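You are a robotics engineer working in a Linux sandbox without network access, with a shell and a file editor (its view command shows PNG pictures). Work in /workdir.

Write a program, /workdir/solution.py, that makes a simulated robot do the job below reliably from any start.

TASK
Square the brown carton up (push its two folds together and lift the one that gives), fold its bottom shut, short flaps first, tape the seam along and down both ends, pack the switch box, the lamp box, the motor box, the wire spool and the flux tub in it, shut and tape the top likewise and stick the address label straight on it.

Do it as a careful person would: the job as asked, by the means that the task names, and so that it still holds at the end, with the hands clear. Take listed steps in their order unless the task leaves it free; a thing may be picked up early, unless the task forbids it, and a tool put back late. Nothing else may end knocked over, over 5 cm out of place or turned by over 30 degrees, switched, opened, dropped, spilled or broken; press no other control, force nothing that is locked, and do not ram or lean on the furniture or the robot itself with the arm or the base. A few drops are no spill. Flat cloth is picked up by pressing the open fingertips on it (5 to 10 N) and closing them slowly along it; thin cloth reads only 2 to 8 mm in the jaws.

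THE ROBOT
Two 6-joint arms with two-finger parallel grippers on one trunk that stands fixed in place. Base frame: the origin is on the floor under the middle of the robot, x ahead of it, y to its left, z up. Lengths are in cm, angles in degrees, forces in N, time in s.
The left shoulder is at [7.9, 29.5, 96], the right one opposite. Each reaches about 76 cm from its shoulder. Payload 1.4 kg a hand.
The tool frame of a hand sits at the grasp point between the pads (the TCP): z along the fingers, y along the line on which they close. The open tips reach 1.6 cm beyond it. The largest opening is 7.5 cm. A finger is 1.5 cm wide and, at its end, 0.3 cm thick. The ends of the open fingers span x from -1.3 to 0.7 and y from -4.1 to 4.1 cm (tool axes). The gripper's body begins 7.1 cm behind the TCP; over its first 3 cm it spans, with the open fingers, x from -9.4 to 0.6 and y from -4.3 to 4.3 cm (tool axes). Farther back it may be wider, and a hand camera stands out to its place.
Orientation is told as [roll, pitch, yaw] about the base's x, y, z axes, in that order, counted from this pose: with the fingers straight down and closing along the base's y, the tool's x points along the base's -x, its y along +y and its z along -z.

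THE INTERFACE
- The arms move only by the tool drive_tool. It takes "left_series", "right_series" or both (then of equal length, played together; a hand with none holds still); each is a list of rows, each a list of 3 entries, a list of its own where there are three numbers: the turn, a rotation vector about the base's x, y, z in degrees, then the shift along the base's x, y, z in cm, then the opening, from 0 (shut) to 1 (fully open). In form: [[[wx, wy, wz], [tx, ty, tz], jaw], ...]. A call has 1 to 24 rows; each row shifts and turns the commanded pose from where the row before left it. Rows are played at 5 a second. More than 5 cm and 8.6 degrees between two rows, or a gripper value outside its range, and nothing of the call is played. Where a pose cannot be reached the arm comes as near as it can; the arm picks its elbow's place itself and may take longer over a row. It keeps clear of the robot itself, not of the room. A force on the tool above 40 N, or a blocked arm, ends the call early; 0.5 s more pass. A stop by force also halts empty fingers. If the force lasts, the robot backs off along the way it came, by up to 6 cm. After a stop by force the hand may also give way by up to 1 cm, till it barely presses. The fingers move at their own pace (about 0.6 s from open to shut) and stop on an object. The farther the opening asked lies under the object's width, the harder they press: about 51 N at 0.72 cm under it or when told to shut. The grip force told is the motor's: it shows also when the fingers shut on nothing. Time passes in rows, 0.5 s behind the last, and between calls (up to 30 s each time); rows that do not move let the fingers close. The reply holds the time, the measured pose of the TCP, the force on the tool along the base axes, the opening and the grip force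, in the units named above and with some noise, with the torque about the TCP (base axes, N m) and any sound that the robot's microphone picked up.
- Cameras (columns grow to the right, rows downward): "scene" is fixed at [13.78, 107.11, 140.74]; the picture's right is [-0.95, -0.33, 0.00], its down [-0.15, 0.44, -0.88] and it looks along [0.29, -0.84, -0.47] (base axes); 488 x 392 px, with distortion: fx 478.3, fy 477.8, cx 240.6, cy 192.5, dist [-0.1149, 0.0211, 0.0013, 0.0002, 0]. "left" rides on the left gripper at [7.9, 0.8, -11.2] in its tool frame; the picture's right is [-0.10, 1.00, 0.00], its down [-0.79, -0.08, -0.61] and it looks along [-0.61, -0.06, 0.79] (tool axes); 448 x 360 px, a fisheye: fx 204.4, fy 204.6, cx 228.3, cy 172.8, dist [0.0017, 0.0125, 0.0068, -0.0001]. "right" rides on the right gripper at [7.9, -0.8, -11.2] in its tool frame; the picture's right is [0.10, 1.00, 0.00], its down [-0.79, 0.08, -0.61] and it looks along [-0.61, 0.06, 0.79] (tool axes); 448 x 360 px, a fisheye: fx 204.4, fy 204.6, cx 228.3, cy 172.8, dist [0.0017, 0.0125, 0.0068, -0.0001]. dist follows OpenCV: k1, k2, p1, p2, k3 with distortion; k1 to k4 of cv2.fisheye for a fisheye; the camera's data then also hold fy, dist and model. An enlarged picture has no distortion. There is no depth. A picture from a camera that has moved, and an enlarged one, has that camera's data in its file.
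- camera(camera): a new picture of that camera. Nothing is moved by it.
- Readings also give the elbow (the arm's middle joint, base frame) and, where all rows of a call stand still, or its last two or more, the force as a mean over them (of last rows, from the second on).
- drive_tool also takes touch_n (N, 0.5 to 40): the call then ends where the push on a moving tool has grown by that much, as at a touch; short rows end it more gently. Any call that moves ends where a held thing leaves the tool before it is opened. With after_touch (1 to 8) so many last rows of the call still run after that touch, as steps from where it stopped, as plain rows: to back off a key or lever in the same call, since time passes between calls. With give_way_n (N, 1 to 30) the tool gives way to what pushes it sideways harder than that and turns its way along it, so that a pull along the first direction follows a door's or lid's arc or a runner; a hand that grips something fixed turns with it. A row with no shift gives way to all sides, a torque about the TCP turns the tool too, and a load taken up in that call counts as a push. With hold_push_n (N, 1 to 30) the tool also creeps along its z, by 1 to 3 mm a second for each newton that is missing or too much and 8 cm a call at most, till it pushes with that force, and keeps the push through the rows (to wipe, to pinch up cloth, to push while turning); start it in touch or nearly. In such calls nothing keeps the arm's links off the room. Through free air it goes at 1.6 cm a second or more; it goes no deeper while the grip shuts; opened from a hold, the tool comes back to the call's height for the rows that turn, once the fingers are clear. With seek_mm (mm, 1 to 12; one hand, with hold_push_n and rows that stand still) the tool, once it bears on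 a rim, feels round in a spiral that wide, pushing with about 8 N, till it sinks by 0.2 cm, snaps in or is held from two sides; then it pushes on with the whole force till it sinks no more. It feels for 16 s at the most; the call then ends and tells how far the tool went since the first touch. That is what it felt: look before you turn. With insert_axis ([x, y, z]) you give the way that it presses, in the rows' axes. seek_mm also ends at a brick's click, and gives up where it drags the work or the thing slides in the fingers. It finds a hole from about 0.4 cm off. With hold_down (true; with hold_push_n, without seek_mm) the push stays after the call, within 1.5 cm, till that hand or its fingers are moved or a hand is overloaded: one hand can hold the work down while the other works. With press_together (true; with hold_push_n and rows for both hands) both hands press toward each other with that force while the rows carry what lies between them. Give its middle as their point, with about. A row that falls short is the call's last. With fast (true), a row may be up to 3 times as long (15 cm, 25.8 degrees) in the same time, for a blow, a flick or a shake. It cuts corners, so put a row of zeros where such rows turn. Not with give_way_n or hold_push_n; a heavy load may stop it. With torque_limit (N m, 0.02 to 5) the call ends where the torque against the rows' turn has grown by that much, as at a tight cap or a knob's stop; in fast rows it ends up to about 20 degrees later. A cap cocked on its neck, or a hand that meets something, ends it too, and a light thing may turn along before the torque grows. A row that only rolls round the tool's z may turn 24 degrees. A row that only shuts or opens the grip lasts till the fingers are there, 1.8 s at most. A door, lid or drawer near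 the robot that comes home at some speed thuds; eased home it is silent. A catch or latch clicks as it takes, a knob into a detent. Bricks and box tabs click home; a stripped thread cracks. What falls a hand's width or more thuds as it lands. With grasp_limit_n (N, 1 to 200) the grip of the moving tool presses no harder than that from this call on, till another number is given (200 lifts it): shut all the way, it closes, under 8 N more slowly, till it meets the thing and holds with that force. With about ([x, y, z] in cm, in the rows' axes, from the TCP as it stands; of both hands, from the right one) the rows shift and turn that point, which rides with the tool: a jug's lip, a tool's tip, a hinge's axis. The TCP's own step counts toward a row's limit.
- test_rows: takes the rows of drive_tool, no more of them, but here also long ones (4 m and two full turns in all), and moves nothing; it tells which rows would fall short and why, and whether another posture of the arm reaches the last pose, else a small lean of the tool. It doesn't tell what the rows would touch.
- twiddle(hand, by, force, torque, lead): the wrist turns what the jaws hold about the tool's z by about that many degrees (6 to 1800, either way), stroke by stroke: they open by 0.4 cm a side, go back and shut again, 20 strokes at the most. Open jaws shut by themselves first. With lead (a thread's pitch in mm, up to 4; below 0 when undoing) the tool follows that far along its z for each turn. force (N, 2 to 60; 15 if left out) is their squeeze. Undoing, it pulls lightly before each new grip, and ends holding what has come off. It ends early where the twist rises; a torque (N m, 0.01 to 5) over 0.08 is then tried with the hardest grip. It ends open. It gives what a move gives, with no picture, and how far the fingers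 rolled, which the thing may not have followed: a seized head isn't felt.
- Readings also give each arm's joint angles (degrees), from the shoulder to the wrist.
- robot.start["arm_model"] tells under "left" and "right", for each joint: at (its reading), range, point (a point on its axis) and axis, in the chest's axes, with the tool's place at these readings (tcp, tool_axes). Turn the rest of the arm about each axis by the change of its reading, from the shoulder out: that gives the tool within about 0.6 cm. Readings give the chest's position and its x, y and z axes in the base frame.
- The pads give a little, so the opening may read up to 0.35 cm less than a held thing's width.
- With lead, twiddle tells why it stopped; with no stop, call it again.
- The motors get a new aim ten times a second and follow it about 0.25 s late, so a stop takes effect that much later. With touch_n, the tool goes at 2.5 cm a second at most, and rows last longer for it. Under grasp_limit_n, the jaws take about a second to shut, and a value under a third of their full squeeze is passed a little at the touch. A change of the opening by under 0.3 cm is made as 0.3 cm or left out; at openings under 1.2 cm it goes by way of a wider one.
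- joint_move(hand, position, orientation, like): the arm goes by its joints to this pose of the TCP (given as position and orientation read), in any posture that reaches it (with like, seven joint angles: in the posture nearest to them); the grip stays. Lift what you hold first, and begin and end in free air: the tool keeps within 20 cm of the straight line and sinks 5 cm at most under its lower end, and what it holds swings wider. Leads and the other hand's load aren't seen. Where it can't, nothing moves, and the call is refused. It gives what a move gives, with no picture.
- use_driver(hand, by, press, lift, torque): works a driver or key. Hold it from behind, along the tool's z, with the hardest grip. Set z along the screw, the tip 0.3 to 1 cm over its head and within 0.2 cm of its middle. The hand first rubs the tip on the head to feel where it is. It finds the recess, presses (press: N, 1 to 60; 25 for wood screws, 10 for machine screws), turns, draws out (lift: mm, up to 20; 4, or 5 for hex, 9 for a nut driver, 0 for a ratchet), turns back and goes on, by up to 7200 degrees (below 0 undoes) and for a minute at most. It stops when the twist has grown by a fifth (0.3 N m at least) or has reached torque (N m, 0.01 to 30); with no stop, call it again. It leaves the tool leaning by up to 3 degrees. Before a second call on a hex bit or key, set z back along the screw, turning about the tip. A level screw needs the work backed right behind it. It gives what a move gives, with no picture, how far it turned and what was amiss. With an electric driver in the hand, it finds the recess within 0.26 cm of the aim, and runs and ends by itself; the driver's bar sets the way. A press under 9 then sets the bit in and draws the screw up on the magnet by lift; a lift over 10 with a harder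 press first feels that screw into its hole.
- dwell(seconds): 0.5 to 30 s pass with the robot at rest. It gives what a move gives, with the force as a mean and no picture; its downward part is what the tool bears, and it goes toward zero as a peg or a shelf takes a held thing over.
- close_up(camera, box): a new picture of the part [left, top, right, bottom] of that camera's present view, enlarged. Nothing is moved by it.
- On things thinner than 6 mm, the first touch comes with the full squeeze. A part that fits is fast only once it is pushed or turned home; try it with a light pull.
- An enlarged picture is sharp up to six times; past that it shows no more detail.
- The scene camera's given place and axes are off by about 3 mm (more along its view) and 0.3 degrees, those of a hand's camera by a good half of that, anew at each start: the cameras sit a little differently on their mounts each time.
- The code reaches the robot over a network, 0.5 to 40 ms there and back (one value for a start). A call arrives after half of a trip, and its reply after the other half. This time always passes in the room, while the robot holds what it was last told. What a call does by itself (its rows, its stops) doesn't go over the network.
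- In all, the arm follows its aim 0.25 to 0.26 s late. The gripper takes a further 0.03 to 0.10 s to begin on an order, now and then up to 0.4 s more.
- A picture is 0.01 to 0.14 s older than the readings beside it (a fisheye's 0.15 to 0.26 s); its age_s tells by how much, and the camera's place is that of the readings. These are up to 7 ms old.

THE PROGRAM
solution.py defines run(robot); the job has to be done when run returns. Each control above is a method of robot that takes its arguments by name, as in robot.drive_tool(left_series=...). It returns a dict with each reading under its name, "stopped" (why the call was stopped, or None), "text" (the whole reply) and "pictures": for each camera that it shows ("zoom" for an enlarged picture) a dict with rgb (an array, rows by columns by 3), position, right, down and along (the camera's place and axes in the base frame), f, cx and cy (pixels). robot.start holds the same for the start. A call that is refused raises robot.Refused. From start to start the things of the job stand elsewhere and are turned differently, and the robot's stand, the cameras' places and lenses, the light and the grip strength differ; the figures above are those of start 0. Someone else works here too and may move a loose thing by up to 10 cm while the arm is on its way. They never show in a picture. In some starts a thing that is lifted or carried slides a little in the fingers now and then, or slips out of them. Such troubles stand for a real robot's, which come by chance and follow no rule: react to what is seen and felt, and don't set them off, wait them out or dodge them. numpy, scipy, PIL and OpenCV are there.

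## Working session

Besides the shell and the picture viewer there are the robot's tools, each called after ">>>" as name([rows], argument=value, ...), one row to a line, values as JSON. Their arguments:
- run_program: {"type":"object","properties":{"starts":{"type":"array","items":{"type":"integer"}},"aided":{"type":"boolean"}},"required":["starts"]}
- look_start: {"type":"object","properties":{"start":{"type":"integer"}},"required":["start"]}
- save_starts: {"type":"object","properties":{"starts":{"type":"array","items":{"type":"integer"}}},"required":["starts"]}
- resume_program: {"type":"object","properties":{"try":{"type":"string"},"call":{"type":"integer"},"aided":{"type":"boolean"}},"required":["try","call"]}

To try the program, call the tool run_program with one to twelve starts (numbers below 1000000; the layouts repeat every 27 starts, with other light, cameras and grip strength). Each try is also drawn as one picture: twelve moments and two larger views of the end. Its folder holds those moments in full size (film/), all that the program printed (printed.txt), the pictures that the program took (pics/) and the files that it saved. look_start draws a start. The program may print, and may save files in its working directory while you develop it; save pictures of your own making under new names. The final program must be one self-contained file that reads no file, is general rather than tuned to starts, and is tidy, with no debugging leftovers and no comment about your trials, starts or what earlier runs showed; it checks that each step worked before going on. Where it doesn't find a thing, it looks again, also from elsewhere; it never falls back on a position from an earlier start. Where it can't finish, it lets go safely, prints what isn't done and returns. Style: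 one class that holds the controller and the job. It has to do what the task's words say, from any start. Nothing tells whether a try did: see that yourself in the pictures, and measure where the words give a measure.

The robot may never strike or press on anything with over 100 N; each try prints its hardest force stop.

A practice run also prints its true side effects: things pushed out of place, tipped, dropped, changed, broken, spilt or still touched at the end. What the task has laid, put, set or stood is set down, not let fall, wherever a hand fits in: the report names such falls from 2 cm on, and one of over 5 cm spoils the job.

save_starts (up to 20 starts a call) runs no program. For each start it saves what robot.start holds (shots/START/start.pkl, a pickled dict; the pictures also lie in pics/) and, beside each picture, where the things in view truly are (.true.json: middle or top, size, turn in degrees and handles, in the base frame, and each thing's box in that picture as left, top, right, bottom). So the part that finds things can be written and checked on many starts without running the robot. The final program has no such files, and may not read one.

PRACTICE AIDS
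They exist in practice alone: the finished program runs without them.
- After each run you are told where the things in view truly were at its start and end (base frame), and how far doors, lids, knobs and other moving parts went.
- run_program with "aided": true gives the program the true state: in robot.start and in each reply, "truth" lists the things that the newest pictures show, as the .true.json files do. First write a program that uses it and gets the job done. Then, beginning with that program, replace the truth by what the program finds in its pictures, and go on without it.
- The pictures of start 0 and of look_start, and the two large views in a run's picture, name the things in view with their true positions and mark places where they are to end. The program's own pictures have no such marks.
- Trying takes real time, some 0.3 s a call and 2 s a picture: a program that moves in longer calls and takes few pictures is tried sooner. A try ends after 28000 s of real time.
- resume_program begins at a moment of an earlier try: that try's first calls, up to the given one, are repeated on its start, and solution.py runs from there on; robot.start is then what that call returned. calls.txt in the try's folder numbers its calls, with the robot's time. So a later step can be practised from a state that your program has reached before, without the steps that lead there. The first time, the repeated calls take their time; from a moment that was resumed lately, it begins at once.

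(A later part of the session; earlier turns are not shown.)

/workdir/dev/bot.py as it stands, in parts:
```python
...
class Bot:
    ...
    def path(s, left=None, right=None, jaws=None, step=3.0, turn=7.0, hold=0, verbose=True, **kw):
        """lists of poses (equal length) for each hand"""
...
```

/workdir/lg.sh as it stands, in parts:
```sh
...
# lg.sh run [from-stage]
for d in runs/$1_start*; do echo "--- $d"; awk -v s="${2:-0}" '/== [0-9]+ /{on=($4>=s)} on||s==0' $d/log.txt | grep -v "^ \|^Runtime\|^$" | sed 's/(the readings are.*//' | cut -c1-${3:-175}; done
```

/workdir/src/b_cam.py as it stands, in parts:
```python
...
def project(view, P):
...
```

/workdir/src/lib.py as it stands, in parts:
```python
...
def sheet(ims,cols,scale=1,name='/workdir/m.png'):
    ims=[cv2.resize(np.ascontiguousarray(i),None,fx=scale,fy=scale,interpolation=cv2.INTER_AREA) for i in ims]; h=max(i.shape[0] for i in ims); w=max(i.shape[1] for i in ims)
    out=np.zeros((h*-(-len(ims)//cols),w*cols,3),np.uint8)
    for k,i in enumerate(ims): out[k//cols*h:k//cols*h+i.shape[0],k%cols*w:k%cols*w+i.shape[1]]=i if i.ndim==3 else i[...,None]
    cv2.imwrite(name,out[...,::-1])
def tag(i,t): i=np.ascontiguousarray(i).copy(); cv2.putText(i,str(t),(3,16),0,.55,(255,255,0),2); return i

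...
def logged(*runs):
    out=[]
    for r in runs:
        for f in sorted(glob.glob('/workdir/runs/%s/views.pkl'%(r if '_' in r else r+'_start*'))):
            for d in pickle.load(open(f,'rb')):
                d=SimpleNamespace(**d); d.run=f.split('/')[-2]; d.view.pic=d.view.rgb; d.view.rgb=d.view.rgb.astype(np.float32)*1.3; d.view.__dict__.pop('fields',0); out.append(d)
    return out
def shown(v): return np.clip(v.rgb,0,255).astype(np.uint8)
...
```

>>> run_program(starts=[27,28,29,30,31,32,33,35], aided=true)

```text
start 27: the program ran to its end; ended at 676 s after 329 calls; force stops 0; side effects: none; picture: runs/099_start27/film.png
truly, at the start (base frame, cm): brown carton middle [52.1, 1.3, 74.2], turned -116.0 degrees; switch box middle [52.9, 26.2, 75.6], turned -85.0 degrees; brown carton inside top [47.6, 3.5, 81.8], turned -116.0 degrees; lamp box middle [61.2, 30.3, 75.7], turned 4.0 degrees; motor box middle [61.0, 22.7, 76.1], turned -1.0 degrees; wire spool middle [45.2, 29.8, 75.8], turned 92.0 degrees; flux tub middle [45.8, 21.8, 76.3], turned -88.0 degrees; address label middle [52.0, -51.2, 81.5], turned -97.0 degrees; brown carton back bottom flap middle [37.0, -8.0, 75.1], turned to 0.0 degrees (shut 90.0, open 0.0); brown carton right bottom flap middle [36.0, -10.9, 74.4], turned to -0.0 degrees (shut 90.0, open 0.0); brown carton back wall middle [45.4, -12.2, 75.1], turned to 178.0 degrees (shut 90.0, open 0.0); brown carton front bottom flap middle [43.7, 5.4, 74.2], turned to 0.0 degrees (shut 90.0, open 0.0); brown carton left bottom flap middle [45.4, 8.0, 74.8], turned to 0.0 degrees (shut 90.0, open 0.0); brown carton back top flap middle [53.8, -16.3, 75.1], turned to 0.0 degrees (shut 90.0, open 0.0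); brown carton left wall middle [53.4, 4.0, 74.8], turned to 2.0 degrees (shut 90.0, open 0.0); brown carton front top flap middle [60.5, -2.9, 74.2], turned to 0.0 degrees (shut 90.0, open 0.0)
truly, at the end (base frame, cm): brown carton middle [39.3, -9.5, 87.1], turned -29.0 degrees; switch box middle [52.9, 26.2, 75.6], turned -85.0 degrees; brown carton inside top [43.1, -2.8, 92.1], turned -29.0 degrees; lamp box middle [61.2, 30.3, 75.7], turned 4.0 degrees; motor box middle [61.0, 22.7, 76.1], turned -1.0 degrees; wire spool middle [45.2, 29.8, 75.8], turned 92.0 degrees; flux tub middle [45.8, 21.8, 76.3], turned -88.0 degrees; address label middle [52.0, -51.2, 81.5], turned -97.0 degrees; brown carton front bottom flap middle [41.2, -6.1, 92.7], turned to 90.3 degrees (shut 90.0, open 0.0); brown carton right bottom flap middle [49.3, -6.2, 92.3], turned to 90.8 degrees (shut 90.0, open 0.0); brown carton left bottom flap middle [37.2, 0.4, 92.3], turned to 90.0 degrees (shut 90.0, open 0.0); brown carton back bottom flap middle [45.4, 0.4, 92.7], turned to 90.0 degrees (shut 90.0, open 0.0); brown carton front top flap middle [39.3, -9.4, 77.8], turned to 1.0 degrees (shut 90.0, open 0.0); brown carton left wall middle [34.0, 2.3, 87.1], turned to 88.1 degrees (shut 90.0, open 0.0); brown carton back wall middle [47.2, 3.7, 87.1], turned to 91.9 degrees (shut 90.0, open 0.0); brown carton left top flap middle [34.0, 2.3, 78.2], turned to 0.0 degrees (shut 90.0, open 0.0)
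truly, parts that move: brown carton back bottom flap turns from 90 (shut) to 0 (open) degrees: 0 at the start, -14.2 to 90.3 on the way, 90 at the end; brown carton right bottom flap turns from 90 (shut) to 0 (open) degrees: -0 at the start, -0 to 160.7 on the way, 90.8 at the end; brown carton back wall turns from 90 (shut) to 0 (open) degrees: 178 at the start, 45 to 178 on the way, 91.9 at the end; brown carton front bottom flap turns from 90 (shut) to 0 (open) degrees: 0 at the start, -2.2 to 90.4 on the way, 90.3 at the end; brown carton left bottom flap turns from 90 (shut) to 0 (open) degrees: 0 at the start, 0 to 153.4 on the way, 90 at the end; brown carton back top flap turns from 90 (shut) to 0 (open) degrees: 0 at the start, -1.6 to 2.3 on the way, -0.4 at the end; brown carton left wall turns from 90 (shut) to 0 (open) degrees: 2 at the start, 2 to 135 on the way, 88.1 at the end; brown carton front top flap turns from 90 (shut) to 0 (open) degrees: 0 at the start, 0 to 2.6 on the way, 1 at the end
Trouble in taping the bottom: an arm was stopped: stopped in row 24 (right hand): the arm was blocked; the commanded pose is now the measured one.
While letting go: an arm was stopped: out of reach.
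FAILED 6 KeyError('tape gun')

start 28: the program ran to its end; ended at 1195 s after 575 calls; force stops 0; side effects: none; picture: runs/099_start28/film.png
truly, at the start (base frame, cm): brown carton middle [52.3, 15.6, 74.2], turned -91.0 degrees; switch box middle [48.5, 40.3, 75.6], turned -82.0 degrees; brown carton inside top [47.3, 15.6, 81.8], turned -91.0 degrees; lamp box middle [56.7, 44.8, 75.7], turned 7.0 degrees; motor box middle [56.8, 37.1, 76.1], turned 2.0 degrees; wire spool middle [40.7, 43.7, 75.8], turned 95.0 degrees; flux tub middle [41.6, 35.7, 76.3], turned -85.0 degrees; address label middle [60.3, -36.1, 81.5], turned -87.0 degrees; brown carton back bottom flap middle [42.8, 0.7, 75.1], turned to 0.0 degrees (shut 90.0, open 0.0); brown carton right bottom flap middle [43.1, -2.3, 74.4], turned to -0.0 degrees (shut 90.0, open 0.0); brown carton front bottom flap middle [42.9, 15.7, 74.2], turned to 0.0 degrees (shut 90.0, open 0.0); brown carton left bottom flap middle [43.3, 18.7, 74.8], turned to 0.0 degrees (shut 90.0, open 0.0); brown carton back wall middle [52.1, 0.6, 75.1], turned to 178.0 degrees (shut 90.0, open 0.0); order tray middle [49.0, 40.3, 74.6], turned -85.0 degrees; brown carton left wall middle [52.3, 18.6, 74.8], turned to 2.0 degrees (shut 90.0, open 0.0); blue tape gun middle [51.7, -18.1, 76.9], turned 11.0 degrees
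truly, at the end (base frame, cm): brown carton middle [47.9, 9.3, 79.7], turned -32.0 degrees; address label middle [41.6, -0.7, 85.5], turned -121.0 degrees; order tray middle [49.0, 40.3, 74.6], turned -85.0 degrees; brown carton left wall middle [35.0, 8.4, 79.7], turned to 87.4 degrees (shut 90.0, open 0.0); brown carton left top flap middle [38.3, 6.5, 84.8], turned to 92.1 degrees (shut 90.0, open 0.0); blue tape gun middle [50.3, -18.6, 76.9], turned 11.0 degrees; label feeder middle [64.1, -35.9, 77.7], turned -87.0 degrees; brown carton front top flap middle [45.9, 6.1, 85.3], turned to 90.2 degrees (shut 90.0, open 0.0); brown carton back wall middle [40.2, -4.0, 79.7], turned to 92.6 degrees (shut 90.0, open 0.0); brown carton back top flap middle [42.3, -0.8, 85.3], turned to 90.2 degrees (shut 90.0, open 0.0)
truly, parts that move: brown carton back bottom flap turns from 90 (shut) to 0 (open) degrees: 0 at the start, -14 to 90.4 on the way, 90 at the end; brown carton right bottom flap turns from 90 (shut) to 0 (open) degrees: -0 at the start, -0 to 163.1 on the way, 89.7 at the end; brown carton front bottom flap turns from 90 (shut) to 0 (open) degrees: 0 at the start, -3.2 to 90.4 on the way, 90 at the end; brown carton left bottom flap turns from 90 (shut) to 0 (open) degrees: 0 at the start, 0 to 157 on the way, 89.7 at the end; brown carton back wall turns from 90 (shut) to 0 (open) degrees: 178 at the start, 45 to 178 on the way, 92.6 at the end; brown carton left wall turns from 90 (shut) to 0 (open) degrees: 2 at the start, 2 to 135 on the way, 87.4 at the end; brown carton left top flap turns from 90 (shut) to 0 (open) degrees: 0 at the start, -81.6 to 161.7 on the way, 92.1 at the end; brown carton front top flap turns from 90 (shut) to 0 (open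) degrees: 0 at the start, -15.7 to 90.4 on the way, 90.2 at the end
The label sits 1 degrees off straight.
done

start 29: the program ran to its end; ended at 1228 s after 593 calls; force stops 0; side effects: none; picture: runs/099_start29/film.png
truly, at the start (base frame, cm): brown carton middle [46.4, 21.2, 74.2], turned -77.0 degrees; switch box middle [41.8, 46.7, 75.6], turned 110.0 degrees; brown carton inside top [41.6, 20.1, 81.8], turned -77.0 degrees; lamp box middle [34.8, 40.6, 75.7], turned -161.0 degrees; motor box middle [33.0, 48.0, 76.1], turned -166.0 degrees; wire spool middle [50.1, 45.1, 75.8], turned -73.0 degrees; flux tub middle [47.6, 52.7, 76.3], turned 107.0 degrees; address label middle [49.0, -30.8, 81.5], turned -85.0 degrees; brown carton back bottom flap middle [40.6, 4.5, 75.1], turned to 0.0 degrees (shut 90.0, open 0.0); brown carton left bottom flap middle [37.0, 22.1, 74.8], turned to 0.0 degrees (shut 90.0, open 0.0); brown carton front bottom flap middle [37.3, 19.1, 74.2], turned to 0.0 degrees (shut 90.0, open 0.0); brown carton left wall middle [45.8, 24.1, 74.8], turned to 2.0 degrees (shut 90.0, open 0.0); order tray middle [41.3, 46.6, 74.6], turned 107.0 degrees; brown carton back wall middle [49.7, 6.6, 75.1], turned to 178.0 degrees (shut 90.0, open 0.0); brown carton left top flap middle [54.5, 26.1, 74.8], turned to 0.0 degrees (shut 90.0, open 0.0); blue tape gun middle [47.9, -14.2, 76.9], turned 0.0 degrees
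truly, at the end (base frame, cm): brown carton middle [52.1, 13.8, 79.7], turned -32.0 degrees; address label middle [45.8, 3.1, 85.5], turned -122.0 degrees; order tray middle [41.3, 46.6, 74.6], turned 107.0 degrees; label feeder middle [52.7, -30.4, 77.7], turned -85.0 degrees; brown carton left wall middle [39.1, 12.9, 79.7], turned to 88.6 degrees (shut 90.0, open 0.0); brown carton left top flap middle [42.4, 10.9, 84.8], turned to 91.8 degrees (shut 90.0, open 0.0); brown carton front top flap middle [50.1, 10.6, 85.3], turned to 90.2 degrees (shut 90.0, open 0.0); blue tape gun middle [46.6, -15.1, 76.9], turned 0.0 degrees; brown carton back top flap middle [46.2, 3.8, 85.3], turned to 90.3 degrees (shut 90.0, open 0.0)
truly, parts that move: brown carton back bottom flap turns from 90 (shut) to 0 (open) degrees: 0 at the start, -15.1 to 90.3 on the way, 90 at the end; brown carton left bottom flap turns from 90 (shut) to 0 (open) degrees: 0 at the start, 0 to 156.6 on the way, 89.7 at the end; brown carton front bottom flap turns from 90 (shut) to 0 (open) degrees: 0 at the start, -5.5 to 90.3 on the way, 90 at the end; brown carton left wall turns from 90 (shut) to 0 (open) degrees: 2 at the start, 2 to 135 on the way, 88.6 at the end; brown carton back wall turns from 90 (shut) to 0 (open) degrees: 178 at the start, 45 to 178 on the way, 91.4 at the end; brown carton left top flap turns from 90 (shut) to 0 (open) degrees: 0 at the start, -80.1 to 164.2 on the way, 91.8 at the end; brown carton back top flap turns from 90 (shut) to 0 (open) degrees: 0 at the start, -1.6 to 90.5 on the way, 90.3 at the end; brown carton front top flap turns from 90 (shut) to 0 (open) degrees: 0 at the start, -15.1 to 90.4 on the way, 90.2 at the end
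Trouble in pressing it down: the controller broke the call off; the robot may have moved.
The label sits 0 degrees off straight.
done

start 30: the program ran to its end; ended at 1323 s after 643 calls; force stops 0; side effects: none; picture: runs/099_start30/film.png
truly, at the start (base frame, cm): brown carton middle [50.7, 14.8, 74.2], turned -77.0 degrees; switch box middle [49.1, 40.6, 75.6], turned -85.0 degrees; brown carton inside top [45.9, 13.7, 81.8], turned -77.0 degrees; lamp box middle [57.4, 44.7, 75.7], turned 4.0 degrees; motor box middle [57.2, 37.1, 76.1], turned -1.0 degrees; wire spool middle [41.4, 44.4, 75.8], turned 92.0 degrees; flux tub middle [41.9, 36.4, 76.3], turned -88.0 degrees; address label middle [48.9, -37.3, 81.5], turned -108.0 degrees; brown carton back bottom flap middle [44.9, -1.9, 75.1], turned to 0.0 degrees (shut 90.0, open 0.0); brown carton front bottom flap middle [41.6, 12.7, 74.2], turned to 0.0 degrees (shut 90.0, open 0.0); brown carton left bottom flap middle [41.3, 15.7, 74.8], turned to 0.0 degrees (shut 90.0, open 0.0); brown carton back wall middle [54.0, 0.2, 75.1], turned to 178.0 degrees (shut 90.0, open 0.0); brown carton left wall middle [50.0, 17.7, 74.8], turned to 2.0 degrees (shut 90.0, open 0.0); blue tape gun middle [48.5, -19.4, 76.9], turned 13.0 degrees; order tray middle [49.6, 40.6, 74.6], turned -88.0 degrees; brown carton back top flap middle [63.2, 2.2, 75.1], turned to 0.0 degrees (shut 90.0, open 0.0)
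truly, at the end (base frame, cm): brown carton middle [47.3, 8.4, 79.7], turned -31.0 degrees; address label middle [41.4, -2.4, 85.5], turned -120.0 degrees; label feeder middle [52.6, -38.5, 77.7], turned -108.0 degrees; order tray middle [49.6, 40.6, 74.6], turned -88.0 degrees; blue tape gun middle [47.2, -20.0, 76.9], turned 12.0 degrees; brown carton left top flap middle [37.8, 5.3, 84.9], turned to 90.9 degrees (shut 90.0, open 0.0); brown carton left wall middle [34.5, 7.1, 79.7], turned to 87.5 degrees (shut 90.0, open 0.0); brown carton front top flap middle [45.3, 5.1, 85.3], turned to 90.0 degrees (shut 90.0, open 0.0); brown carton back wall middle [40.0, -5.1, 79.7], turned to 92.5 degrees (shut 90.0, open 0.0); brown carton back top flap middle [41.9, -1.9, 85.3], turned to 90.2 degrees (shut 90.0, open 0.0)
truly, parts that move: brown carton back bottom flap turns from 90 (shut) to 0 (open) degrees: 0 at the start, -14 to 90.3 on the way, 90 at the end; brown carton front bottom flap turns from 90 (shut) to 0 (open) degrees: 0 at the start, -0.4 to 90.4 on the way, 90 at the end; brown carton left bottom flap turns from 90 (shut) to 0 (open) degrees: 0 at the start, 0 to 153.9 on the way, 89.7 at the end; brown carton back wall turns from 90 (shut) to 0 (open) degrees: 178 at the start, 45 to 178 on the way, 92.5 at the end; brown carton left wall turns from 90 (shut) to 0 (open) degrees: 2 at the start, 2 to 135 on the way, 87.5 at the end; brown carton back top flap turns from 90 (shut) to 0 (open) degrees: 0 at the start, -2.7 to 90.4 on the way, 90.2 at the end; brown carton left top flap turns from 90 (shut) to 0 (open) degrees: 0 at the start, -80.9 to 160.8 on the way, 90.9 at the end; brown carton front top flap turns from 90 (shut) to 0 (open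) degrees: 0 at the start, -16.2 to 90.3 on the way, 90 at the end
The label sits 1 degrees off straight.
done

start 31: the program ran to its end; ended at 1211 s after 590 calls; force stops 1, the hardest at 40 N; side effects: none; picture: runs/099_start31/film.png
truly, at the start (base frame, cm): brown carton middle [43.4, 7.3, 74.2], turned -98.0 degrees; switch box middle [41.4, 31.9, 75.6], turned -86.0 degrees; brown carton inside top [38.5, 8.0, 81.8], turned -98.0 degrees; lamp box middle [49.9, 35.8, 75.7], turned 3.0 degrees; motor box middle [49.4, 28.2, 76.1], turned -2.0 degrees; wire spool middle [33.9, 35.8, 75.8], turned 91.0 degrees; flux tub middle [34.1, 27.8, 76.3], turned -89.0 degrees; address label middle [46.7, -44.9, 81.5], turned -87.0 degrees; brown carton back bottom flap middle [31.9, -6.1, 75.1], turned to 0.0 degrees (shut 90.0, open 0.0); brown carton back wall middle [41.2, -7.5, 75.1], turned to 178.0 degrees (shut 90.0, open 0.0); brown carton front bottom flap middle [34.1, 8.7, 74.2], turned to 0.0 degrees (shut 90.0, open 0.0); brown carton left bottom flap middle [35.0, 11.6, 74.8], turned to 0.0 degrees (shut 90.0, open 0.0); brown carton left wall middle [43.9, 10.3, 74.8], turned to 2.0 degrees (shut 90.0, open 0.0); order tray middle [41.9, 31.9, 74.6], turned -89.0 degrees; brown carton back top flap middle [50.5, -8.9, 75.1], turned to 0.0 degrees (shut 90.0, open 0.0); brown carton front top flap middle [52.7, 5.9, 74.2], turned to 0.0 degrees (shut 90.0, open 0.0)
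truly, at the end (base frame, cm): brown carton middle [46.8, 7.0, 79.7], turned -35.0 degrees; address label middle [39.8, -3.0, 85.5], turned -125.0 degrees; order tray middle [41.9, 31.9, 74.6], turned -89.0 degrees; label feeder middle [50.6, -44.7, 77.7], turned -87.0 degrees; blue tape gun middle [46.7, -28.2, 76.9], turned 4.0 degrees; orange t-shirt middle [58.9, 54.7, 77.1], its own corners (two of the hem, then the upper outer ends) [[62.1, 55.8, 74.9], [59.5, 56.5, 74.1], [53.1, 63.3, 74.1], [61.6, 44.7, 74.2]], the middle of its top edge [54.5, 53.0, 74.2], 21% lying open; brown carton left wall middle [33.9, 6.6, 79.7], turned to 87.4 degrees (shut 90.0, open 0.0); brown carton left top flap middle [37.1, 4.6, 84.7], turned to 92.6 degrees (shut 90.0, open 0.0); brown carton back wall middle [38.5, -5.9, 79.7], turned to 92.6 degrees (shut 90.0, open 0.0); brown carton back top flap middle [40.7, -2.8, 85.3], turned to 90.2 degrees (shut 90.0, open 0.0); brown carton front top flap middle [44.6, 3.9, 85.3], turned to 90.1 degrees (shut 90.0, open 0.0); brown carton right top flap middle [48.2, -3.5, 84.8], turned to 91.8 degrees (shut 90.0, open 0.0)
truly, parts that move: brown carton back bottom flap turns from 90 (shut) to 0 (open) degrees: 0 at the start, -14.2 to 90.4 on the way, 90 at the end; brown carton back wall turns from 90 (shut) to 0 (open) degrees: 178 at the start, 45 to 178 on the way, 92.6 at the end; brown carton front bottom flap turns from 90 (shut) to 0 (open) degrees: 0 at the start, -2.6 to 90.3 on the way, 90 at the end; brown carton left bottom flap turns from 90 (shut) to 0 (open) degrees: 0 at the start, 0 to 153.3 on the way, 89.7 at the end; brown carton left wall turns from 90 (shut) to 0 (open) degrees: 2 at the start, 2 to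 135 on the way, 87.4 at the end; brown carton back top flap turns from 90 (shut) to 0 (open) degrees: 0 at the start, -0.7 to 90.4 on the way, 90.2 at the end; brown carton front top flap turns from 90 (shut) to 0 (open) degrees: 0 at the start, -17 to 90.4 on the way, 90.1 at the end; brown carton left top flap turns from 90 (shut) to 0 (open) degrees: 0 at the start, -78.5 to 166 on the way, 92.6 at the end
Trouble in taping the top: an arm was stopped: stopped in row 1 (right hand): the force on the tool passed its limit at 40 N (the readings are from after the stop); the commanded pose is now the measured one.
Trouble in pressing it down: the controller broke the call off; the robot may have moved.
The label sits 0 degrees off straight.
done

start 32: the program ran to its end; ended at 1234 s after 589 calls; force stops 0; side effects: none; picture: runs/099_start32/film.png
truly, at the start (base frame, cm): brown carton middle [40.9, 3.3, 74.2], turned 8.0 degrees; switch box middle [43.6, 30.4, 75.6], turned -84.0 degrees; brown carton inside top [41.5, -1.6, 81.8], turned 8.0 degrees; lamp box middle [51.9, 34.6, 75.7], turned 5.0 degrees; motor box middle [51.7, 27.0, 76.1], turned 0.0 degrees; wire spool middle [35.9, 34.1, 75.8], turned 93.0 degrees; flux tub middle [36.4, 26.1, 76.3], turned -87.0 degrees; address label middle [49.5, -48.6, 81.5], turned -75.0 degrees; brown carton left bottom flap middle [39.1, -6.0, 74.8], turned to 0.0 degrees (shut 90.0, open 0.0); brown carton front bottom flap middle [42.1, -5.9, 74.2], turned to 0.0 degrees (shut 90.0, open 0.0); brown carton left wall middle [37.9, 2.9, 74.8], turned to 2.0 degrees (shut 90.0, open 0.0); brown carton left top flap middle [36.7, 11.9, 74.8], turned to 0.0 degrees (shut 90.0,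 open 0.0); brown carton front top flap middle [39.6, 12.6, 74.2], turned to 0.0 degrees (shut 90.0, open 0.0); brown carton back bottom flap middle [57.0, -3.9, 75.1], turned to 0.0 degrees (shut 90.0, open 0.0); blue tape gun middle [47.6, -32.1, 76.9], turned 0.0 degrees; brown carton back wall middle [55.7, 5.4, 75.1], turned to 178.0 degrees (shut 90.0, open 0.0)
truly, at the end (base frame, cm): brown carton middle [47.0, 6.8, 79.7], turned -33.0 degrees; address label middle [40.6, -3.8, 85.5], turned -122.0 degrees; order tray middle [44.1, 30.5, 74.6], turned -87.0 degrees; blue tape gun middle [45.5, -32.1, 76.9], turned 0.0 degrees; label feeder middle [53.1, -47.6, 77.7], turned -75.0 degrees; orange t-shirt middle [58.9, 54.7, 77.1], its own corners (two of the hem, then the upper outer ends) [[62.1, 55.8, 74.9], [59.5, 56.5, 74.1], [53.1, 63.3, 74.1], [61.6, 44.7, 74.2]], the middle of its top edge [54.5, 53.0, 74.2], 21% lying open; brown carton left wall middle [34.1, 5.9, 79.7], turned to 87.4 degrees (shut 90.0, open 0.0); brown carton left top flap middle [37.4, 4.0, 84.8], turned to 92.5 degrees (shut 90.0, open 0.0); brown carton back wall middle [39.2, -6.5, 79.7], turned to 92.6 degrees (shut 90.0, open 0.0); brown carton back top flap middle [41.3, -3.3, 85.3], turned to 90.2 degrees (shut 90.0, open 0.0); brown carton front top flap middle [44.9, 3.6, 85.3], turned to 90.2 degrees (shut 90.0, open 0.0)
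truly, parts that move: brown carton left bottom flap turns from 90 (shut) to 0 (open) degrees: 0 at the start, 0 to 153.9 on the way, 89.7 at the end; brown carton front bottom flap turns from 90 (shut) to 0 (open) degrees: 0 at the start, -2 to 90.3 on the way, 90.2 at the end; brown carton left wall turns from 90 (shut) to 0 (open) degrees: 2 at the start, 2 to 135 on the way, 87.4 at the end; brown carton left top flap turns from 90 (shut) to 0 (open) degrees: 0 at the start, -80.7 to 164.5 on the way, 92.5 at the end; brown carton front top flap turns from 90 (shut) to 0 (open) degrees: 0 at the start, -17.3 to 90.4 on the way, 90.2 at the end; brown carton back bottom flap turns from 90 (shut) to 0 (open) degrees: 0 at the start, -14.5 to 90.4 on the way, 90 at the end; brown carton back wall turns from 90 (shut) to 0 (open) degrees: 178 at the start, 45 to 178 on the way, 92.6 at the end; brown carton back top flap turns from 90 (shut) to 0 (open) degrees: 0 at the start, -1.1 to 90.3 on the way, 90.2 at the end
The label sits 1 degrees off straight.
done

start 33: the program ran to its end; ended at 1194 s after 573 calls; force stops 0; side effects: none; picture: runs/099_start33/film.png
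truly, at the start (base frame, cm): brown carton middle [50.3, 11.3, 74.2], turned -59.0 degrees; switch box middle [48.7, 37.1, 75.6], turned -95.0 degrees; brown carton inside top [46.0, 8.8, 81.8], turned -59.0 degrees; lamp box middle [57.7, 39.6, 75.7], turned -6.0 degrees; motor box middle [56.0, 32.1, 76.1], turned -11.0 degrees; wire spool middle [41.9, 42.1, 75.8], turned 82.0 degrees; flux tub middle [40.9, 34.2, 76.3], turned -98.0 degrees; address label middle [47.1, -41.5, 81.5], turned -119.0 degrees; brown carton left bottom flap middle [41.0, 9.4, 74.8], turned to 0.0 degrees (shut 90.0, open 0.0); brown carton front bottom flap middle [42.2, 6.6, 74.2], turned to 0.0 degrees (shut 90.0, open 0.0); brown carton back bottom flap middle [49.8, -6.4, 75.1], turned to 0.0 degrees (shut 90.0, open 0.0); brown carton left wall middle [48.8, 13.9, 74.8], turned to 2.0 degrees (shut 90.0, open 0.0); brown carton back wall middle [57.9, -1.6, 75.1], turned to 178.0 degrees (shut 90.0, open 0.0); blue tape gun middle [52.1, -26.4, 76.9], turned 1.0 degrees; brown carton left top flap middle [56.5, 18.5, 74.8], turned to 0.0 degrees (shut 90.0, open 0.0); brown carton front top flap middle [58.4, 16.1, 74.2], turned to 0.0 degrees (shut 90.0, open 0.0)
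truly, at the end (base frame, cm): brown carton middle [46.6, 5.7, 79.7], turned -35.0 degrees; address label middle [39.9, -4.7, 85.5], turned -124.0 degrees; label feeder middle [50.4, -43.4, 77.7], turned -119.0 degrees; order tray middle [49.2, 37.0, 74.6], turned -98.0 degrees; blue tape gun middle [50.4, -26.8, 76.9], turned 1.0 degrees; brown carton back wall middle [38.4, -7.3, 79.7], turned to 92.6 degrees (shut 90.0, open 0.0); brown carton back top flap middle [40.6, -4.1, 85.3], turned to 90.2 degrees (shut 90.0, open 0.0); brown carton left wall middle [33.7, 5.3, 79.7], turned to 87.4 degrees (shut 90.0, open 0.0); brown carton left top flap middle [36.9, 3.3, 84.8], turned to 91.7 degrees (shut 90.0, open 0.0); brown carton right top flap middle [48.1, -4.8, 84.8], turned to 92.2 degrees (shut 90.0, open 0.0); brown carton front top flap middle [44.4, 2.6, 85.3], turned to 90.2 degrees (shut 90.0, open 0.0); orange t-shirt middle [63.9, 59.7, 77.1], its own corners (two of the hem, then the upper outer ends) [[67.1, 60.8, 74.9], [64.5, 61.5, 74.1], [58.1, 68.3, 74.1], [66.6, 49.7, 74.2]], the middle of its top edge [59.5, 58.0, 74.2], 21% lying open; brown carton right wall middle [51.3, -6.8, 79.7], turned to 87.4 degrees (shut 90.0, open 0.0)
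truly, parts that move: brown carton left bottom flap turns from 90 (shut) to 0 (open) degrees: 0 at the start, 0 to 155.2 on the way, 89.7 at the end; brown carton front bottom flap turns from 90 (shut) to 0 (open) degrees: 0 at the start, -3.7 to 90.4 on the way, 90 at the end; brown carton back bottom flap turns from 90 (shut) to 0 (open) degrees: 0 at the start, -15.4 to 90.4 on the way, 90 at the end; brown carton left wall turns from 90 (shut) to 0 (open) degrees: 2 at the start, 2 to 135 on the way, 87.4 at the end; brown carton back wall turns from 90 (shut) to 0 (open) degrees: 178 at the start, 45 to 178 on the way, 92.6 at the end; brown carton left top flap turns from 90 (shut) to 0 (open) degrees: 0 at the start, -83.5 to 163.4 on the way, 91.7 at the end; brown carton front top flap turns from 90 (shut) to 0 (open) degrees: 0 at the start, -16.2 to 90.4 on the way, 90.2 at the end; brown carton back top flap turns from 90 (shut) to 0 (open) degrees: 0 at the start, -1.4 to 90.4 on the way, 90.2 at the end
Trouble in pressing it down: the controller broke the call off; the robot may have moved.
The label sits 1 degrees off straight.
done

start 35: the program ran to its end; ended at 1159 s after 565 calls; force stops 0; side effects: none; picture: runs/099_start35/film.png
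truly, at the start (base frame, cm): brown carton middle [40.2, 18.9, 74.2], turned -78.0 degrees; switch box middle [39.0, 41.3, 75.6], turned -87.0 degrees; brown carton inside top [35.4, 17.9, 81.8], turned -78.0 degrees; lamp box middle [47.5, 45.1, 75.7], turned 2.0 degrees; motor box middle [47.0, 37.5, 76.1], turned -3.0 degrees; wire spool middle [31.5, 45.3, 75.8], turned 90.0 degrees; flux tub middle [31.8, 37.3, 76.3], turned -90.0 degrees; address label middle [40.6, -37.5, 81.5], turned -69.0 degrees; brown carton back bottom flap middle [34.1, 2.3, 75.1], turned to 0.0 degrees (shut 90.0, open 0.0); brown carton front bottom flap middle [31.0, 17.0, 74.2], turned to 0.0 degrees (shut 90.0, open 0.0); brown carton back wall middle [43.3, 4.2, 75.1], turned to 178.0 degrees (shut 90.0, open 0.0); brown carton left bottom flap middle [30.8, 20.0, 74.8], turned to 0.0 degrees (shut 90.0, open 0.0); blue tape gun middle [38.0, -14.3, 76.9], turned -4.0 degrees; brown carton left wall middle [39.6, 21.9, 74.8], turned to 2.0 degrees (shut 90.0, open 0.0); brown carton back top flap middle [52.5, 6.2, 75.1], turned to 0.0 degrees (shut 90.0, open 0.0); brown carton left top flap middle [48.4, 23.7, 74.8], turned to 0.0 degrees (shut 90.0, open 0.0)
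truly, at the end (base frame, cm): brown carton middle [47.8, 12.8, 79.7], turned -30.0 degrees; address label middle [42.0, 1.9, 85.5], turned -120.0 degrees; order tray middle [39.5, 41.3, 74.6], turned -90.0 degrees; label feeder middle [44.2, -36.2, 77.7], turned -69.0 degrees; blue tape gun middle [36.4, -15.1, 76.9], turned -3.0 degrees; brown carton left top flap middle [38.4, 9.6, 84.8], turned to 91.9 degrees (shut 90.0, open 0.0); brown carton left wall middle [35.0, 11.4, 79.7], turned to 87.4 degrees (shut 90.0, open 0.0); brown carton front top flap middle [45.9, 9.5, 85.3], turned to 90.2 degrees (shut 90.0, open 0.0); orange t-shirt middle [53.9, 64.7, 77.1], its own corners (two of the hem, then the upper outer ends) [[57.1, 65.8, 74.9], [54.5, 66.5, 74.1], [48.1, 73.3, 74.1], [56.6, 54.7, 74.2]], the middle of its top edge [49.5, 63.0, 74.2], 21% lying open; brown carton back top flap middle [42.6, 2.6, 85.3], turned to 90.1 degrees (shut 90.0, open 0.0); brown carton front bottom flap middle [45.9, 9.5, 74.2], turned to 90.0 degrees (shut 90.0, open 0.0)
truly, parts that move: brown carton back bottom flap turns from 90 (shut) to 0 (open) degrees: 0 at the start, -14.9 to 90.4 on the way, 90 at the end; brown carton front bottom flap turns from 90 (shut) to 0 (open) degrees: 0 at the start, -1.5 to 90.3 on the way, 90 at the end; brown carton back wall turns from 90 (shut) to 0 (open) degrees: 178 at the start, 45 to 178 on the way, 92.6 at the end; brown carton left bottom flap turns from 90 (shut) to 0 (open) degrees: 0 at the start, 0 to 155.9 on the way, 89.7 at the end; brown carton left wall turns from 90 (shut) to 0 (open) degrees: 2 at the start, 2 to 135 on the way, 87.4 at the end; brown carton back top flap turns from 90 (shut) to 0 (open)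 degrees: 0 at the start, -1.1 to 90.4 on the way, 90.1 at the end; brown carton left top flap turns from 90 (shut) to 0 (open) degrees: 0 at the start, -81.4 to 162.9 on the way, 91.9 at the end; brown carton front top flap turns from 90 (shut) to 0 (open) degrees: 0 at the start, -15.4 to 90.4 on the way, 90.2 at the end
The label sits 1 degrees off straight.
done
```

```bash
cd /workdir; grep -h "TROUBLE\|  !\|beyond\|failed\|NOT\|slow\|== done\|dbg tape\|held label" runs/099_start*/log.txt /dev/null | wc -l; for d in runs/099_start*; do echo "--- $d"; grep "TROUBLE\|  !\|beyond\|failed\|NOT\|slow\|== done\|dbg tape\|held label" $d/log.txt | sed 's/(the readings are.*//' | cut -c1-210; done
```

```text
81
--- runs/099_start27
#271 t539   ! play attempt/tape/run_tape/roll None heard: snap
#288 t576   dbg tape 1.0 0.33 1.0
#313 t633   ! play attempt/tape/run_tape/travel stopped in row 24 (right hand): the arm was blocked; the commanded pose is now the measured one
#313 t633   travel failed right [ 64.78 -14.05 104.28] [  1.  44.  69. -14.  29.  12.] margin 25 gaps [5.5  2.19]
#313 t633 TROUBLE e 202, in swing |     self.play({hand: [aim(T) for T in kept + poses[-1:]]}, step, 1) |     ~~~~~~~~~^^^^^^^^^^^^^^^^^^^^^^^^^^^^^^^^^^^^^^^^^^^^^^^^^^^^^^ |   File "/workdir/src/g_job.py", li
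#321 t648   ! play attempt/let_go/free_hand/put_gun/grip None right hand out of reach, approached as far as the arm can: row 1 (row 1: the arm can't take that pose from this posture; short by 0.0 cm and 4.0 deg
--- runs/099_start28
#122 t254   beyond reach left attempt/stand_up/raise_carton -1 [ 36.  50.  19.  90.  97. -12.]
#250 t504   ! play attempt/tape/run_tape/roll None heard: snap
#267 t542   dbg tape 1.0 1.0 1.0
#320 t678   NOT still there flux tub [('flux tub', np.float64(1.1473236545239702), [np.float64(0.7875359725952148)], array([ 0.03,  0.02, -1.34,  0.02]))]
#492 t1011   ! play attempt/tape/run_tape/roll None heard: snap, rip, snap, rip
#497 t1021   ! play attempt/tape/run_tape None heard: snap
#509 t1048   dbg tape 1.0 1.0 1.0
#522 t1080   dbg held label [ 0.   0.4  0.5  2.3 -0.6 -1.6] 1.53 [0.6  0.53]
#545 t1128   dbg held label [-0.3  0.1  0.   1.3 -0.   0. ] 1.43 [0.91 0.75]
#572 t1190   ! play attempt/put_gun_back/put_gun/grip None right hand out of reach, approached as far as the arm can: row 1 (row 1: the arm can't take that pose from this posture; short by 0.0 cm and 4.0 degre
#575 t1195 == done real 2180 cpu 176
--- runs/099_start29
#248 t504   ! play attempt/tape/run_tape/roll None heard: snap
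#265 t542   dbg tape 1.0 1.0 1.0
#498 t1024   ! play attempt/tape/run_tape/roll None heard: snap, rip, snap, rip
#503 t1034   ! play attempt/tape/run_tape None heard: snap
#515 t1061   dbg tape 1.0 1.0 1.0
#528 t1092   dbg held label [-0.3  0.6  0.2  3.3 -2.1 -1.2] 1.4 [0.65 0.47]
#561 t1164   dbg held label [ 0.3 -0.2 -0.2  0.1  0.  -0. ] 1.38 [0.79 0.86]
#592 t1228 == done real 3443 cpu 176
--- runs/099_start30
#121 t249   beyond reach left attempt/stand_up/raise_carton -2 [ 36.  49.  20.  89.  97. -12.]
#259 t525   ! play attempt/tape/run_tape/roll None heard: snap, rip
#264 t535   ! play attempt/tape/run_tape None heard: snap
#276 t564   dbg tape 1.0 0.17 1.0
#322 t648   ! play attempt/tape/run_tape/roll None heard: snap
#339 t687   dbg tape 1.0 0.5 1.0
#562 t1146   ! play attempt/tape/run_tape/roll None heard: snap, rip, snap, rip
#567 t1156   ! play attempt/tape/run_tape None heard: snap
#579 t1184   dbg tape 1.0 1.0 1.0
#592 t1215   dbg held label [ 0.2  0.1 -0.1  3.4 -2.7 -2.8] 1.46 [0.62 0.66]
#597 t1226   beyond reach right attempt/stick_label/nudge -0 [ 68.  60.  56.  90. 156.  28.]
#613 t1259   dbg held label [ 0.1 -0.1  0.   0.6 -0.   0. ] 1.3 [0.83 0.79]
#643 t1323 == done real 2359 cpu 181
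--- runs/099_start31
#207 t417   ! play attempt/tape/run_tape/take_gun/arrive None right hand out of reach, approached as far as the arm can: row 3 (row 3: the arm would meet the robot's body; short by 1.3 cm and 0.0 degrees)
#248 t486   ! play attempt/tape/run_tape/roll None heard: snap
#265 t522   dbg tape 1.0 1.0 1.0
#449 t913   ! play attempt/tape/run_tape/take_gun/grip stopped in row 1 (right hand): the force on the tool passed its limit at 40 N 
#449 t913 TROUBLE aim[hand]]}, 1, 3, **options) |     ~~~~~~~~~^^^^^^^^^^^^^^^^^^^^^^^^^^^^^^^^^^^^^^^^^^^ |   File "/workdir/src/g_job.py", line 172, in play |     raise RuntimeError('an arm was stopped: %s' %
#507 t1032   ! play attempt/tape/run_tape/roll None heard: snap
#524 t1069   dbg tape 1.0 1.0 1.0
#538 t1102   dbg held label [ 0.2  0.2 -0.   1.6 -2.9 -1.8] 1.43 [0.62 0.61]
#548 t1124   beyond reach right attempt/let_go/free_hand -7 [ 40.  43.  42.  93. 100.  58.]
#571 t1172   dbg held label [-0.3 -0.1  0.   0.4  0.   0. ] 1.33 [0.79 0.92]
#589 t1211 == done real 3560 cpu 179
--- runs/099_start32
#277 t565   ! play attempt/tape/run_tape/roll None heard: snap
#296 t616   dbg tape 1.0 1.0 1.0
#516 t1075   ! play attempt/tape/run_tape/roll None heard: snap
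#533 t1112   dbg tape 1.0 1.0 1.0
#548 t1146   dbg held label [ 0.2 -0.1  0.4  0.4 -1.1 -1.8] 1.59 [0.73 0.56]
#570 t1191   dbg held label [-0.  -0.4 -0.1  1.   0.   0. ] 1.26 [0.84 0.87]
#589 t1234 == done real 2126 cpu 168
--- runs/099_start33
#258 t521   ! play attempt/tape/run_tape/roll None heard: snap
#260 t524   beyond reach left attempt/tape/run_tape -0 [11. 46. 56. 84. 51. 81.]
#275 t559   dbg tape 1.0 1.0 1.0
#492 t1017   ! play attempt/tape/run_tape/roll None heard: snap
#509 t1055   dbg tape 1.0 1.0 1.0
#522 t1087   dbg held label [-0.1  0.2  0.1  2.1 -1.9 -1.7] 1.55 [0.72 0.74]
#532 t1109   beyond reach right attempt/let_go/free_hand -5 [ 42.  40.  49.  90. 108.  51.]
#555 t1157   dbg held label [ 0.1 -0.4 -0.1  0.9 -0.   0. ] 1.27 [0.7  0.87]
#569 t1189   ! play attempt/put_gun_back/put_gun/grip None right hand out of reach, approached as far as the arm can: row 1 (row 1: the arm can't take that pose from this posture; short by 0.0 cm and 4.0 degre
#572 t1194 == done real 3956 cpu 170
--- runs/099_start35
#121 t251   beyond reach left attempt/stand_up/raise_carton -7 [ 37.  52.  14.  97.  99. -10.]
#124 t258   beyond reach left attempt/stand_up/raise_carton -5 [31. 48. 23. 95. 89. -4.]
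#243 t491   ! play attempt/tape/run_tape/roll None heard: snap
#260 t528   dbg tape 1.0 1.0 1.0
#439 t905   ! play attempt/tape/run_tape/take_gun/arrive None right hand out of reach, approached as far as the arm can: row 5 (row 5: the arm would meet the robot's body; short by 0.3 cm and 0.0 degrees)
#479 t977   ! play attempt/tape/run_tape/roll None heard: rip, snap, rip
#481 t980   ! play attempt/tape/run_tape/roll None heard: snap
#498 t1017   dbg tape 1.0 1.0 1.0
#513 t1050   dbg held label [ 0.2 -0.1  0.3  3.3 -1.7 -2. ] 1.64 [0.71 0.58]
#518 t1061   beyond reach right attempt/stick_label/nudge -3 [ 69.  60.  56.  93. 155.  32.]
#534 t1091   dbg held label [ 0.2 -0.4 -0.   1.2  0.   0. ] 1.46 [0.75 0.84]
#565 t1159 == done real 2519 cpu 159
```

View /workdir/runs/099_start28/film.png

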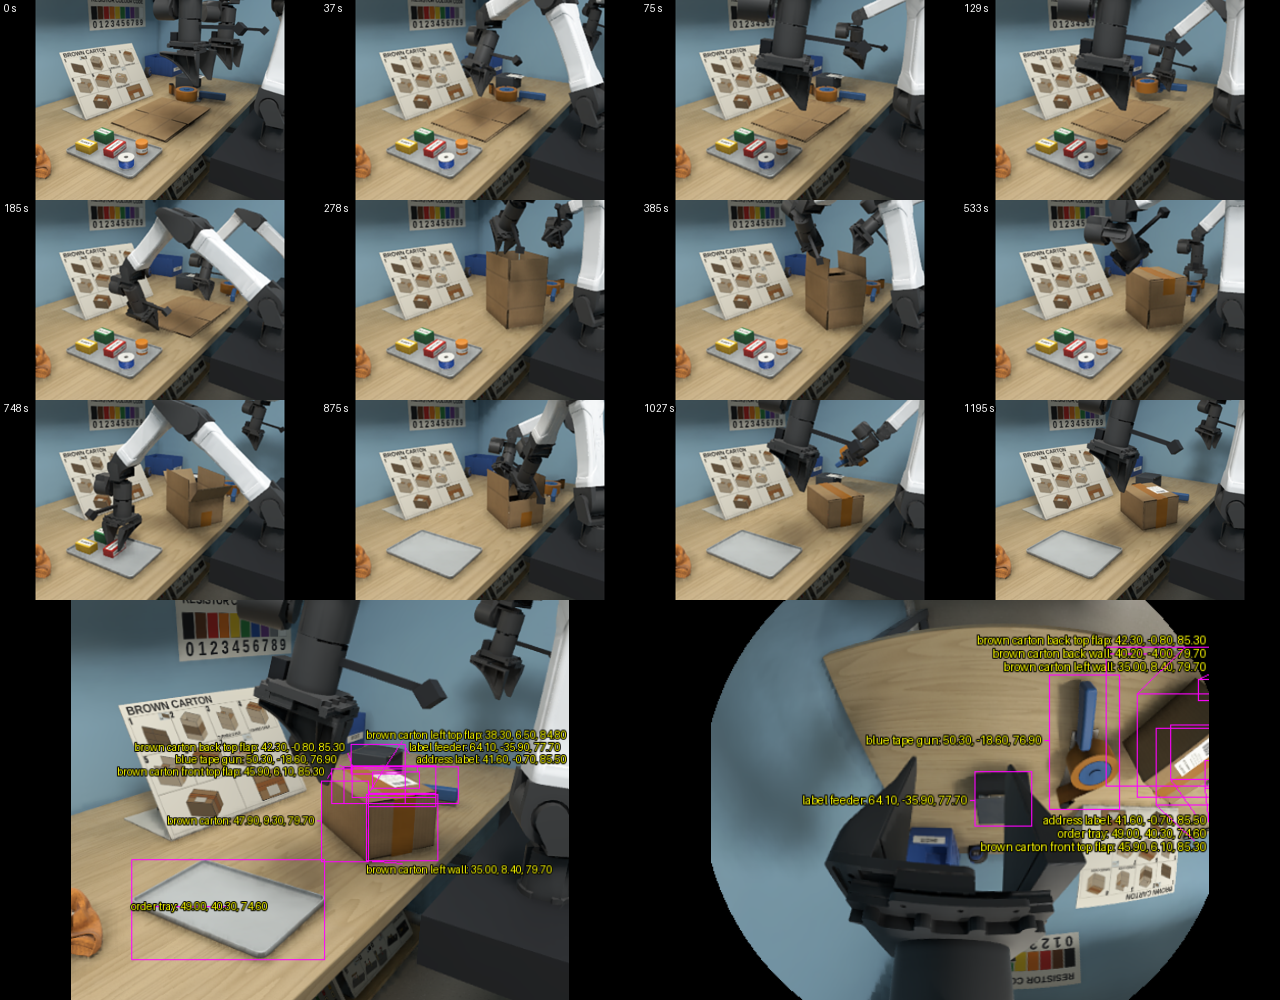

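```bash
cd /workdir; sed -n '/== 18/,$p' runs/099_start29/log.txt | cut -c1-520 | head -14; sed -n '530,540p' runs/099_start29/calls.txt | cut -c1-200; echo; sed -n '/dbg tape/,$p' runs/099_start27/log.txt | cut -c1-420 | head -30;  sed -n '310,325p' runs/099_start27/calls.txt | cut -c1-160
```

```text
#515 t1061 == 18 sticking the label on real 1969 cpu 153
#518 t1067   found label [ 49.1 -31.    5.4] off [ 0.1 -0.3  0.2] 0.4 1.51
#528 t1092   dbg held label [-0.3  0.6  0.2  3.3 -2.1 -1.2] 1.4 [0.65 0.47]
#535 t1106 == 19 pressing it down real 2378 cpu 157
#546 t1130   carton [ 43   0 -35  -1  92  92  90  90]  off [-0.1  0.1 -0.2 -0.6] [-2 -2  0  0] sc 0.73 ev 189/189
#561 t1164   carton [ 43   0 -35  -1  92  92  90  90]  off [ 0.1 -0.1 -0.4 -0.6] [-2 -2  0  0] sc 0.72 ev 175/176
#561 t1164   dbg held label [ 0.3 -0.2 -0.2  0.1  0.  -0. ] 1.38 [0.79 0.86]
#561 t1164 == 20 putting the gun back real 3338 cpu 167
#575 t1189   carton [ 48   7 -32  -1  92  92  90  90]  off [ 0.1 -0.  -0.5 -0.6] [-2 -2  0  0] sc 0.70 ev 175/175
#578 t1199   found tape gun [  35.2  -42.5 -107.4] off [ 0.2  0.1 -0. ] 0.6 1.34
#585 t1214   seat put_gun_back turn -0.2 [-7.  -1.9 -0.1] true axis [-0.  -0.3  0.4]
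#587 t1219   seat put_gun_back turn -3.6 [-7.  -1.8  0.3] true axis [-0.  -0.3  1.4]
#590 t1224 == 21 taking the hands away real 3438 cpu 176
530 1097.2 s drive_tool
531 1098.0 s drive_tool
532 1101.3 s drive_tool
533 1102.8 s drive_tool
534 1104.6 s drive_tool
535 1105.7 s drive_tool
536 1111.2 s drive_tool
537 1112.5 s drive_tool
538 1113.8 s drive_tool
539 1115.2 s drive_tool
540 1116.5 s drive_tool

#288 t576   dbg tape 1.0 0.33 1.0
#301 t600   carton [ 43  -3 -29   2  90  91  90  90]  off [ 0.3  0.1 -0.3  0.1] [ 0 -1  0  0] sc 0.64 ev 165/165
#304 t610   found tape gun [ 39.6 -50.5 -90.5] off [0.2 0.1 0. ] -0.5 1.38
#312 t627   seat run_tape turn -0.3 [-4.7 -1.7 -0.6] true axis [-0.2 -0.2 -0.3]
#313 t633   ! play attempt/tape/run_tape/travel stopped in row 24 (right hand): the arm was blocked; the commanded pose is now the measured one
#313 t633   travel failed right [ 64.78 -14.05 104.28] [  1.  44.  69. -14.  29.  12.] margin 25 gaps [5.5  2.19]
#313 t633 TROUBLE e 202, in swing |     self.play({hand: [aim(T) for T in kept + poses[-1:]]}, step, 1) |     ~~~~~~~~~^^^^^^^^^^^^^^^^^^^^^^^^^^^^^^^^^^^^^^^^^^^^^^^^^^^^^^ |   File "/workdir/src/g_job.py", line 172, in play |     raise RuntimeError('an arm was stopped: %s' % (reply['stopped'] or 'out of reach')) | RuntimeError: an arm was stopped: stopped in row 24 (right hand): the arm was blocked; the commanded p
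#319 t644   seat free_hand turn 0.2 [-4.7 -1.7 -0.7] true axis [-0.1 -0.3 -0.2]
#321 t648   ! play attempt/let_go/free_hand/put_gun/grip None right hand out of reach, approached as far as the arm can: row 1 (row 1: the arm can't take that pose from this posture; short by 0.0 cm and 4.0 degre
#328 t664   carton [ 43  -3 -29   2  90  91  90  90]  off [ 0.1  0.1 -0.5  0.1] [ -7   2 -24 -16] sc 0.77 ev 204/208
#329 t676 FAILED taping the bottom ine 969, in attempt
    step()
    ~~~~^^
  File "/workdir/src/g_job.py", line 673, in tape
    self.run_tape()
    ~~~~~~~~~~~~~^^
  File "/workdir/src/g_job.py", line 685, in run_tape
    self.take_gun(TAPING_GRASP)
    ~~~~~~~~~~~~~^^^^^^^^^^^^^^
  File "/workdir/src/g_job.py", line 366, in take_gun
    G = flat(*place_of(self.find('tape gun', 'right'))) @ GUN_MIDDLE
                       ~~~~~~~~~^^^^^^^^^^^^^^^^^^^^^
  File "/workdir/src/devrun.py", line 70, in find
    n=s.n; T=Packer.find(s,name,hand)
             ~~~~~~~~~~~^^^^^^^^^^^^^
  File "/workdir/src/g_job.py", line 273, in find
    last, views = self.places[name], []
                  ~~~~~~~~~~~^^^^^^
KeyError: 'tape gun'

310 625.2 s drive_tool
311 626.7 s drive_tool
312 626.8 s camera
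313 633.2 s drive_tool
314 634.8 s drive_tool
315 636.1 s drive_tool
316 636.8 s drive_tool
317 642.4 s drive_tool
318 643.5 s drive_tool
319 643.5 s camera
320 646.0 s drive_tool
321 647.7 s drive_tool
322 648.8 s drive_tool
323 653.2 s drive_tool
324 657.0 s drive_tool
325 657.0 s camera
```

```bash
cd /workdir; export OMP_NUM_THREADS=1; cat src/lib.py | sed -n 8,40p | cut -c1-220; cat > t.py <<'E'
import sys; sys.path.insert(0,'src')
from lib import *
ims=[]
for n in (28,29,31,33,35,30):
    vs=[v for v in logged('099_start%d'%n) if v.stage==19]
    v=vs[-1]; S=rim(v.box); c=project(v.view,app(S,[0,-4.3,0])[None])[0]
    x,y=int(c[0]),int(c[1]); im=shown(v)[max(y-45,0):y+45,max(x-55,0):x+55]
    ims.append(tag(cv2.resize(im,(440,360),interpolation=cv2.INTER_CUBIC),str(n)))
sheet(ims,3)
E
python t.py
```

```text
        q=joints(h,T)[0]; v=make_view(pic,h,T,q); P,r=arm_balls(h,q,hand_balls(h,0)); v.free=free_pixels(v,P,r); V.append(v)
    return V,truth
def sheet(ims,cols,scale=1,name='/workdir/m.png'):
    ims=[cv2.resize(np.ascontiguousarray(i),None,fx=scale,fy=scale,interpolation=cv2.INTER_AREA) for i in ims]; h=max(i.shape[0] for i in ims); w=max(i.shape[1] for i in ims)
    out=np.zeros((h*-(-len(ims)//cols),w*cols,3),np.uint8)
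    for k,i in enumerate(ims): out[k//cols*h:k//cols*h+i.shape[0],k%cols*w:k%cols*w+i.shape[1]]=i if i.ndim==3 else i[...,None]
    cv2.imwrite(name,out[...,::-1])
def tag(i,t): i=np.ascontiguousarray(i).copy(); cv2.putText(i,str(t),(3,16),0,.55,(255,255,0),2); return i

def placed(n):
    V,truth=survey(n); place_views(V,pickle.load(open('/workdir/runs/076_start%d/err.pkl'%n,'rb'))); return V,truth
DEBUG=[0]
def balanced(n):
    V,truth=placed(n)
    for h in HANDS:
        own=[v for v in V if v.hand==h]; p=plan_view(own,(35,80,-60,60),74,1.); w=np.median(p.rgb[p.free>0],0)
        for v in own: v.rgb=(v.rgb*(WOOD/w)).astype(np.float32)
    return V,truth
def true_pose(truth,name):
    if name=='flat carton': t=truth['brown carton']; return flat(*t['centre'][:2],t['yaw'])@pose([7.5,0,0])
    t=truth[{'tray':'order tray','tape gun':'blue tape gun','label':'address label'}.get(name,name)]
    return flat(*t['centre'][:2],t['yaw']+90*(name=='label'),t['foot_top_z'][0] if name in SIZES else 74)
def logged(*runs):
    out=[]
    for r in runs:
        for f in sorted(glob.glob('/workdir/runs/%s/views.pkl'%(r if '_' in r else r+'_start*'))):
            for d in pickle.load(open(f,'rb')):
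                d=SimpleNamespace(**d); d.run=f.split('/')[-2]; d.view.pic=d.view.rgb; d.view.rgb=d.view.rgb.astype(np.float32)*1.3; d.view.__dict__.pop('fields',0); out.append(d)
    return out
def shown(v): return np.clip(v.rgb,0,255).astype(np.uint8)
def draw(im,v,P,c=(0,255,0),k=1):
    for u in project(v,P[...,:3].reshape(-1,3))*k+(k-1)/2: cv2.circle(im,tuple(int(round(a)) for a in np.clip(u,-9,9999)),1 if k>1 else 0,c,-1)
    return imTraceback (most recent call last):
  File "/workdir/t.py", line 7, in <module>
    x,y=int(c[0]),int(c[1]); im=shown(v)[max(y-45,0):y+45,max(x-55,0):x+55]
                                ~~~~~^^^
  File "/workdir/src/lib.py", line 37, in shown
    def shown(v): return np.clip(v.rgb,0,255).astype(np.uint8)
                                 ^^^^^
AttributeError: 'types.SimpleNamespace' object has no attribute 'rgb'
```

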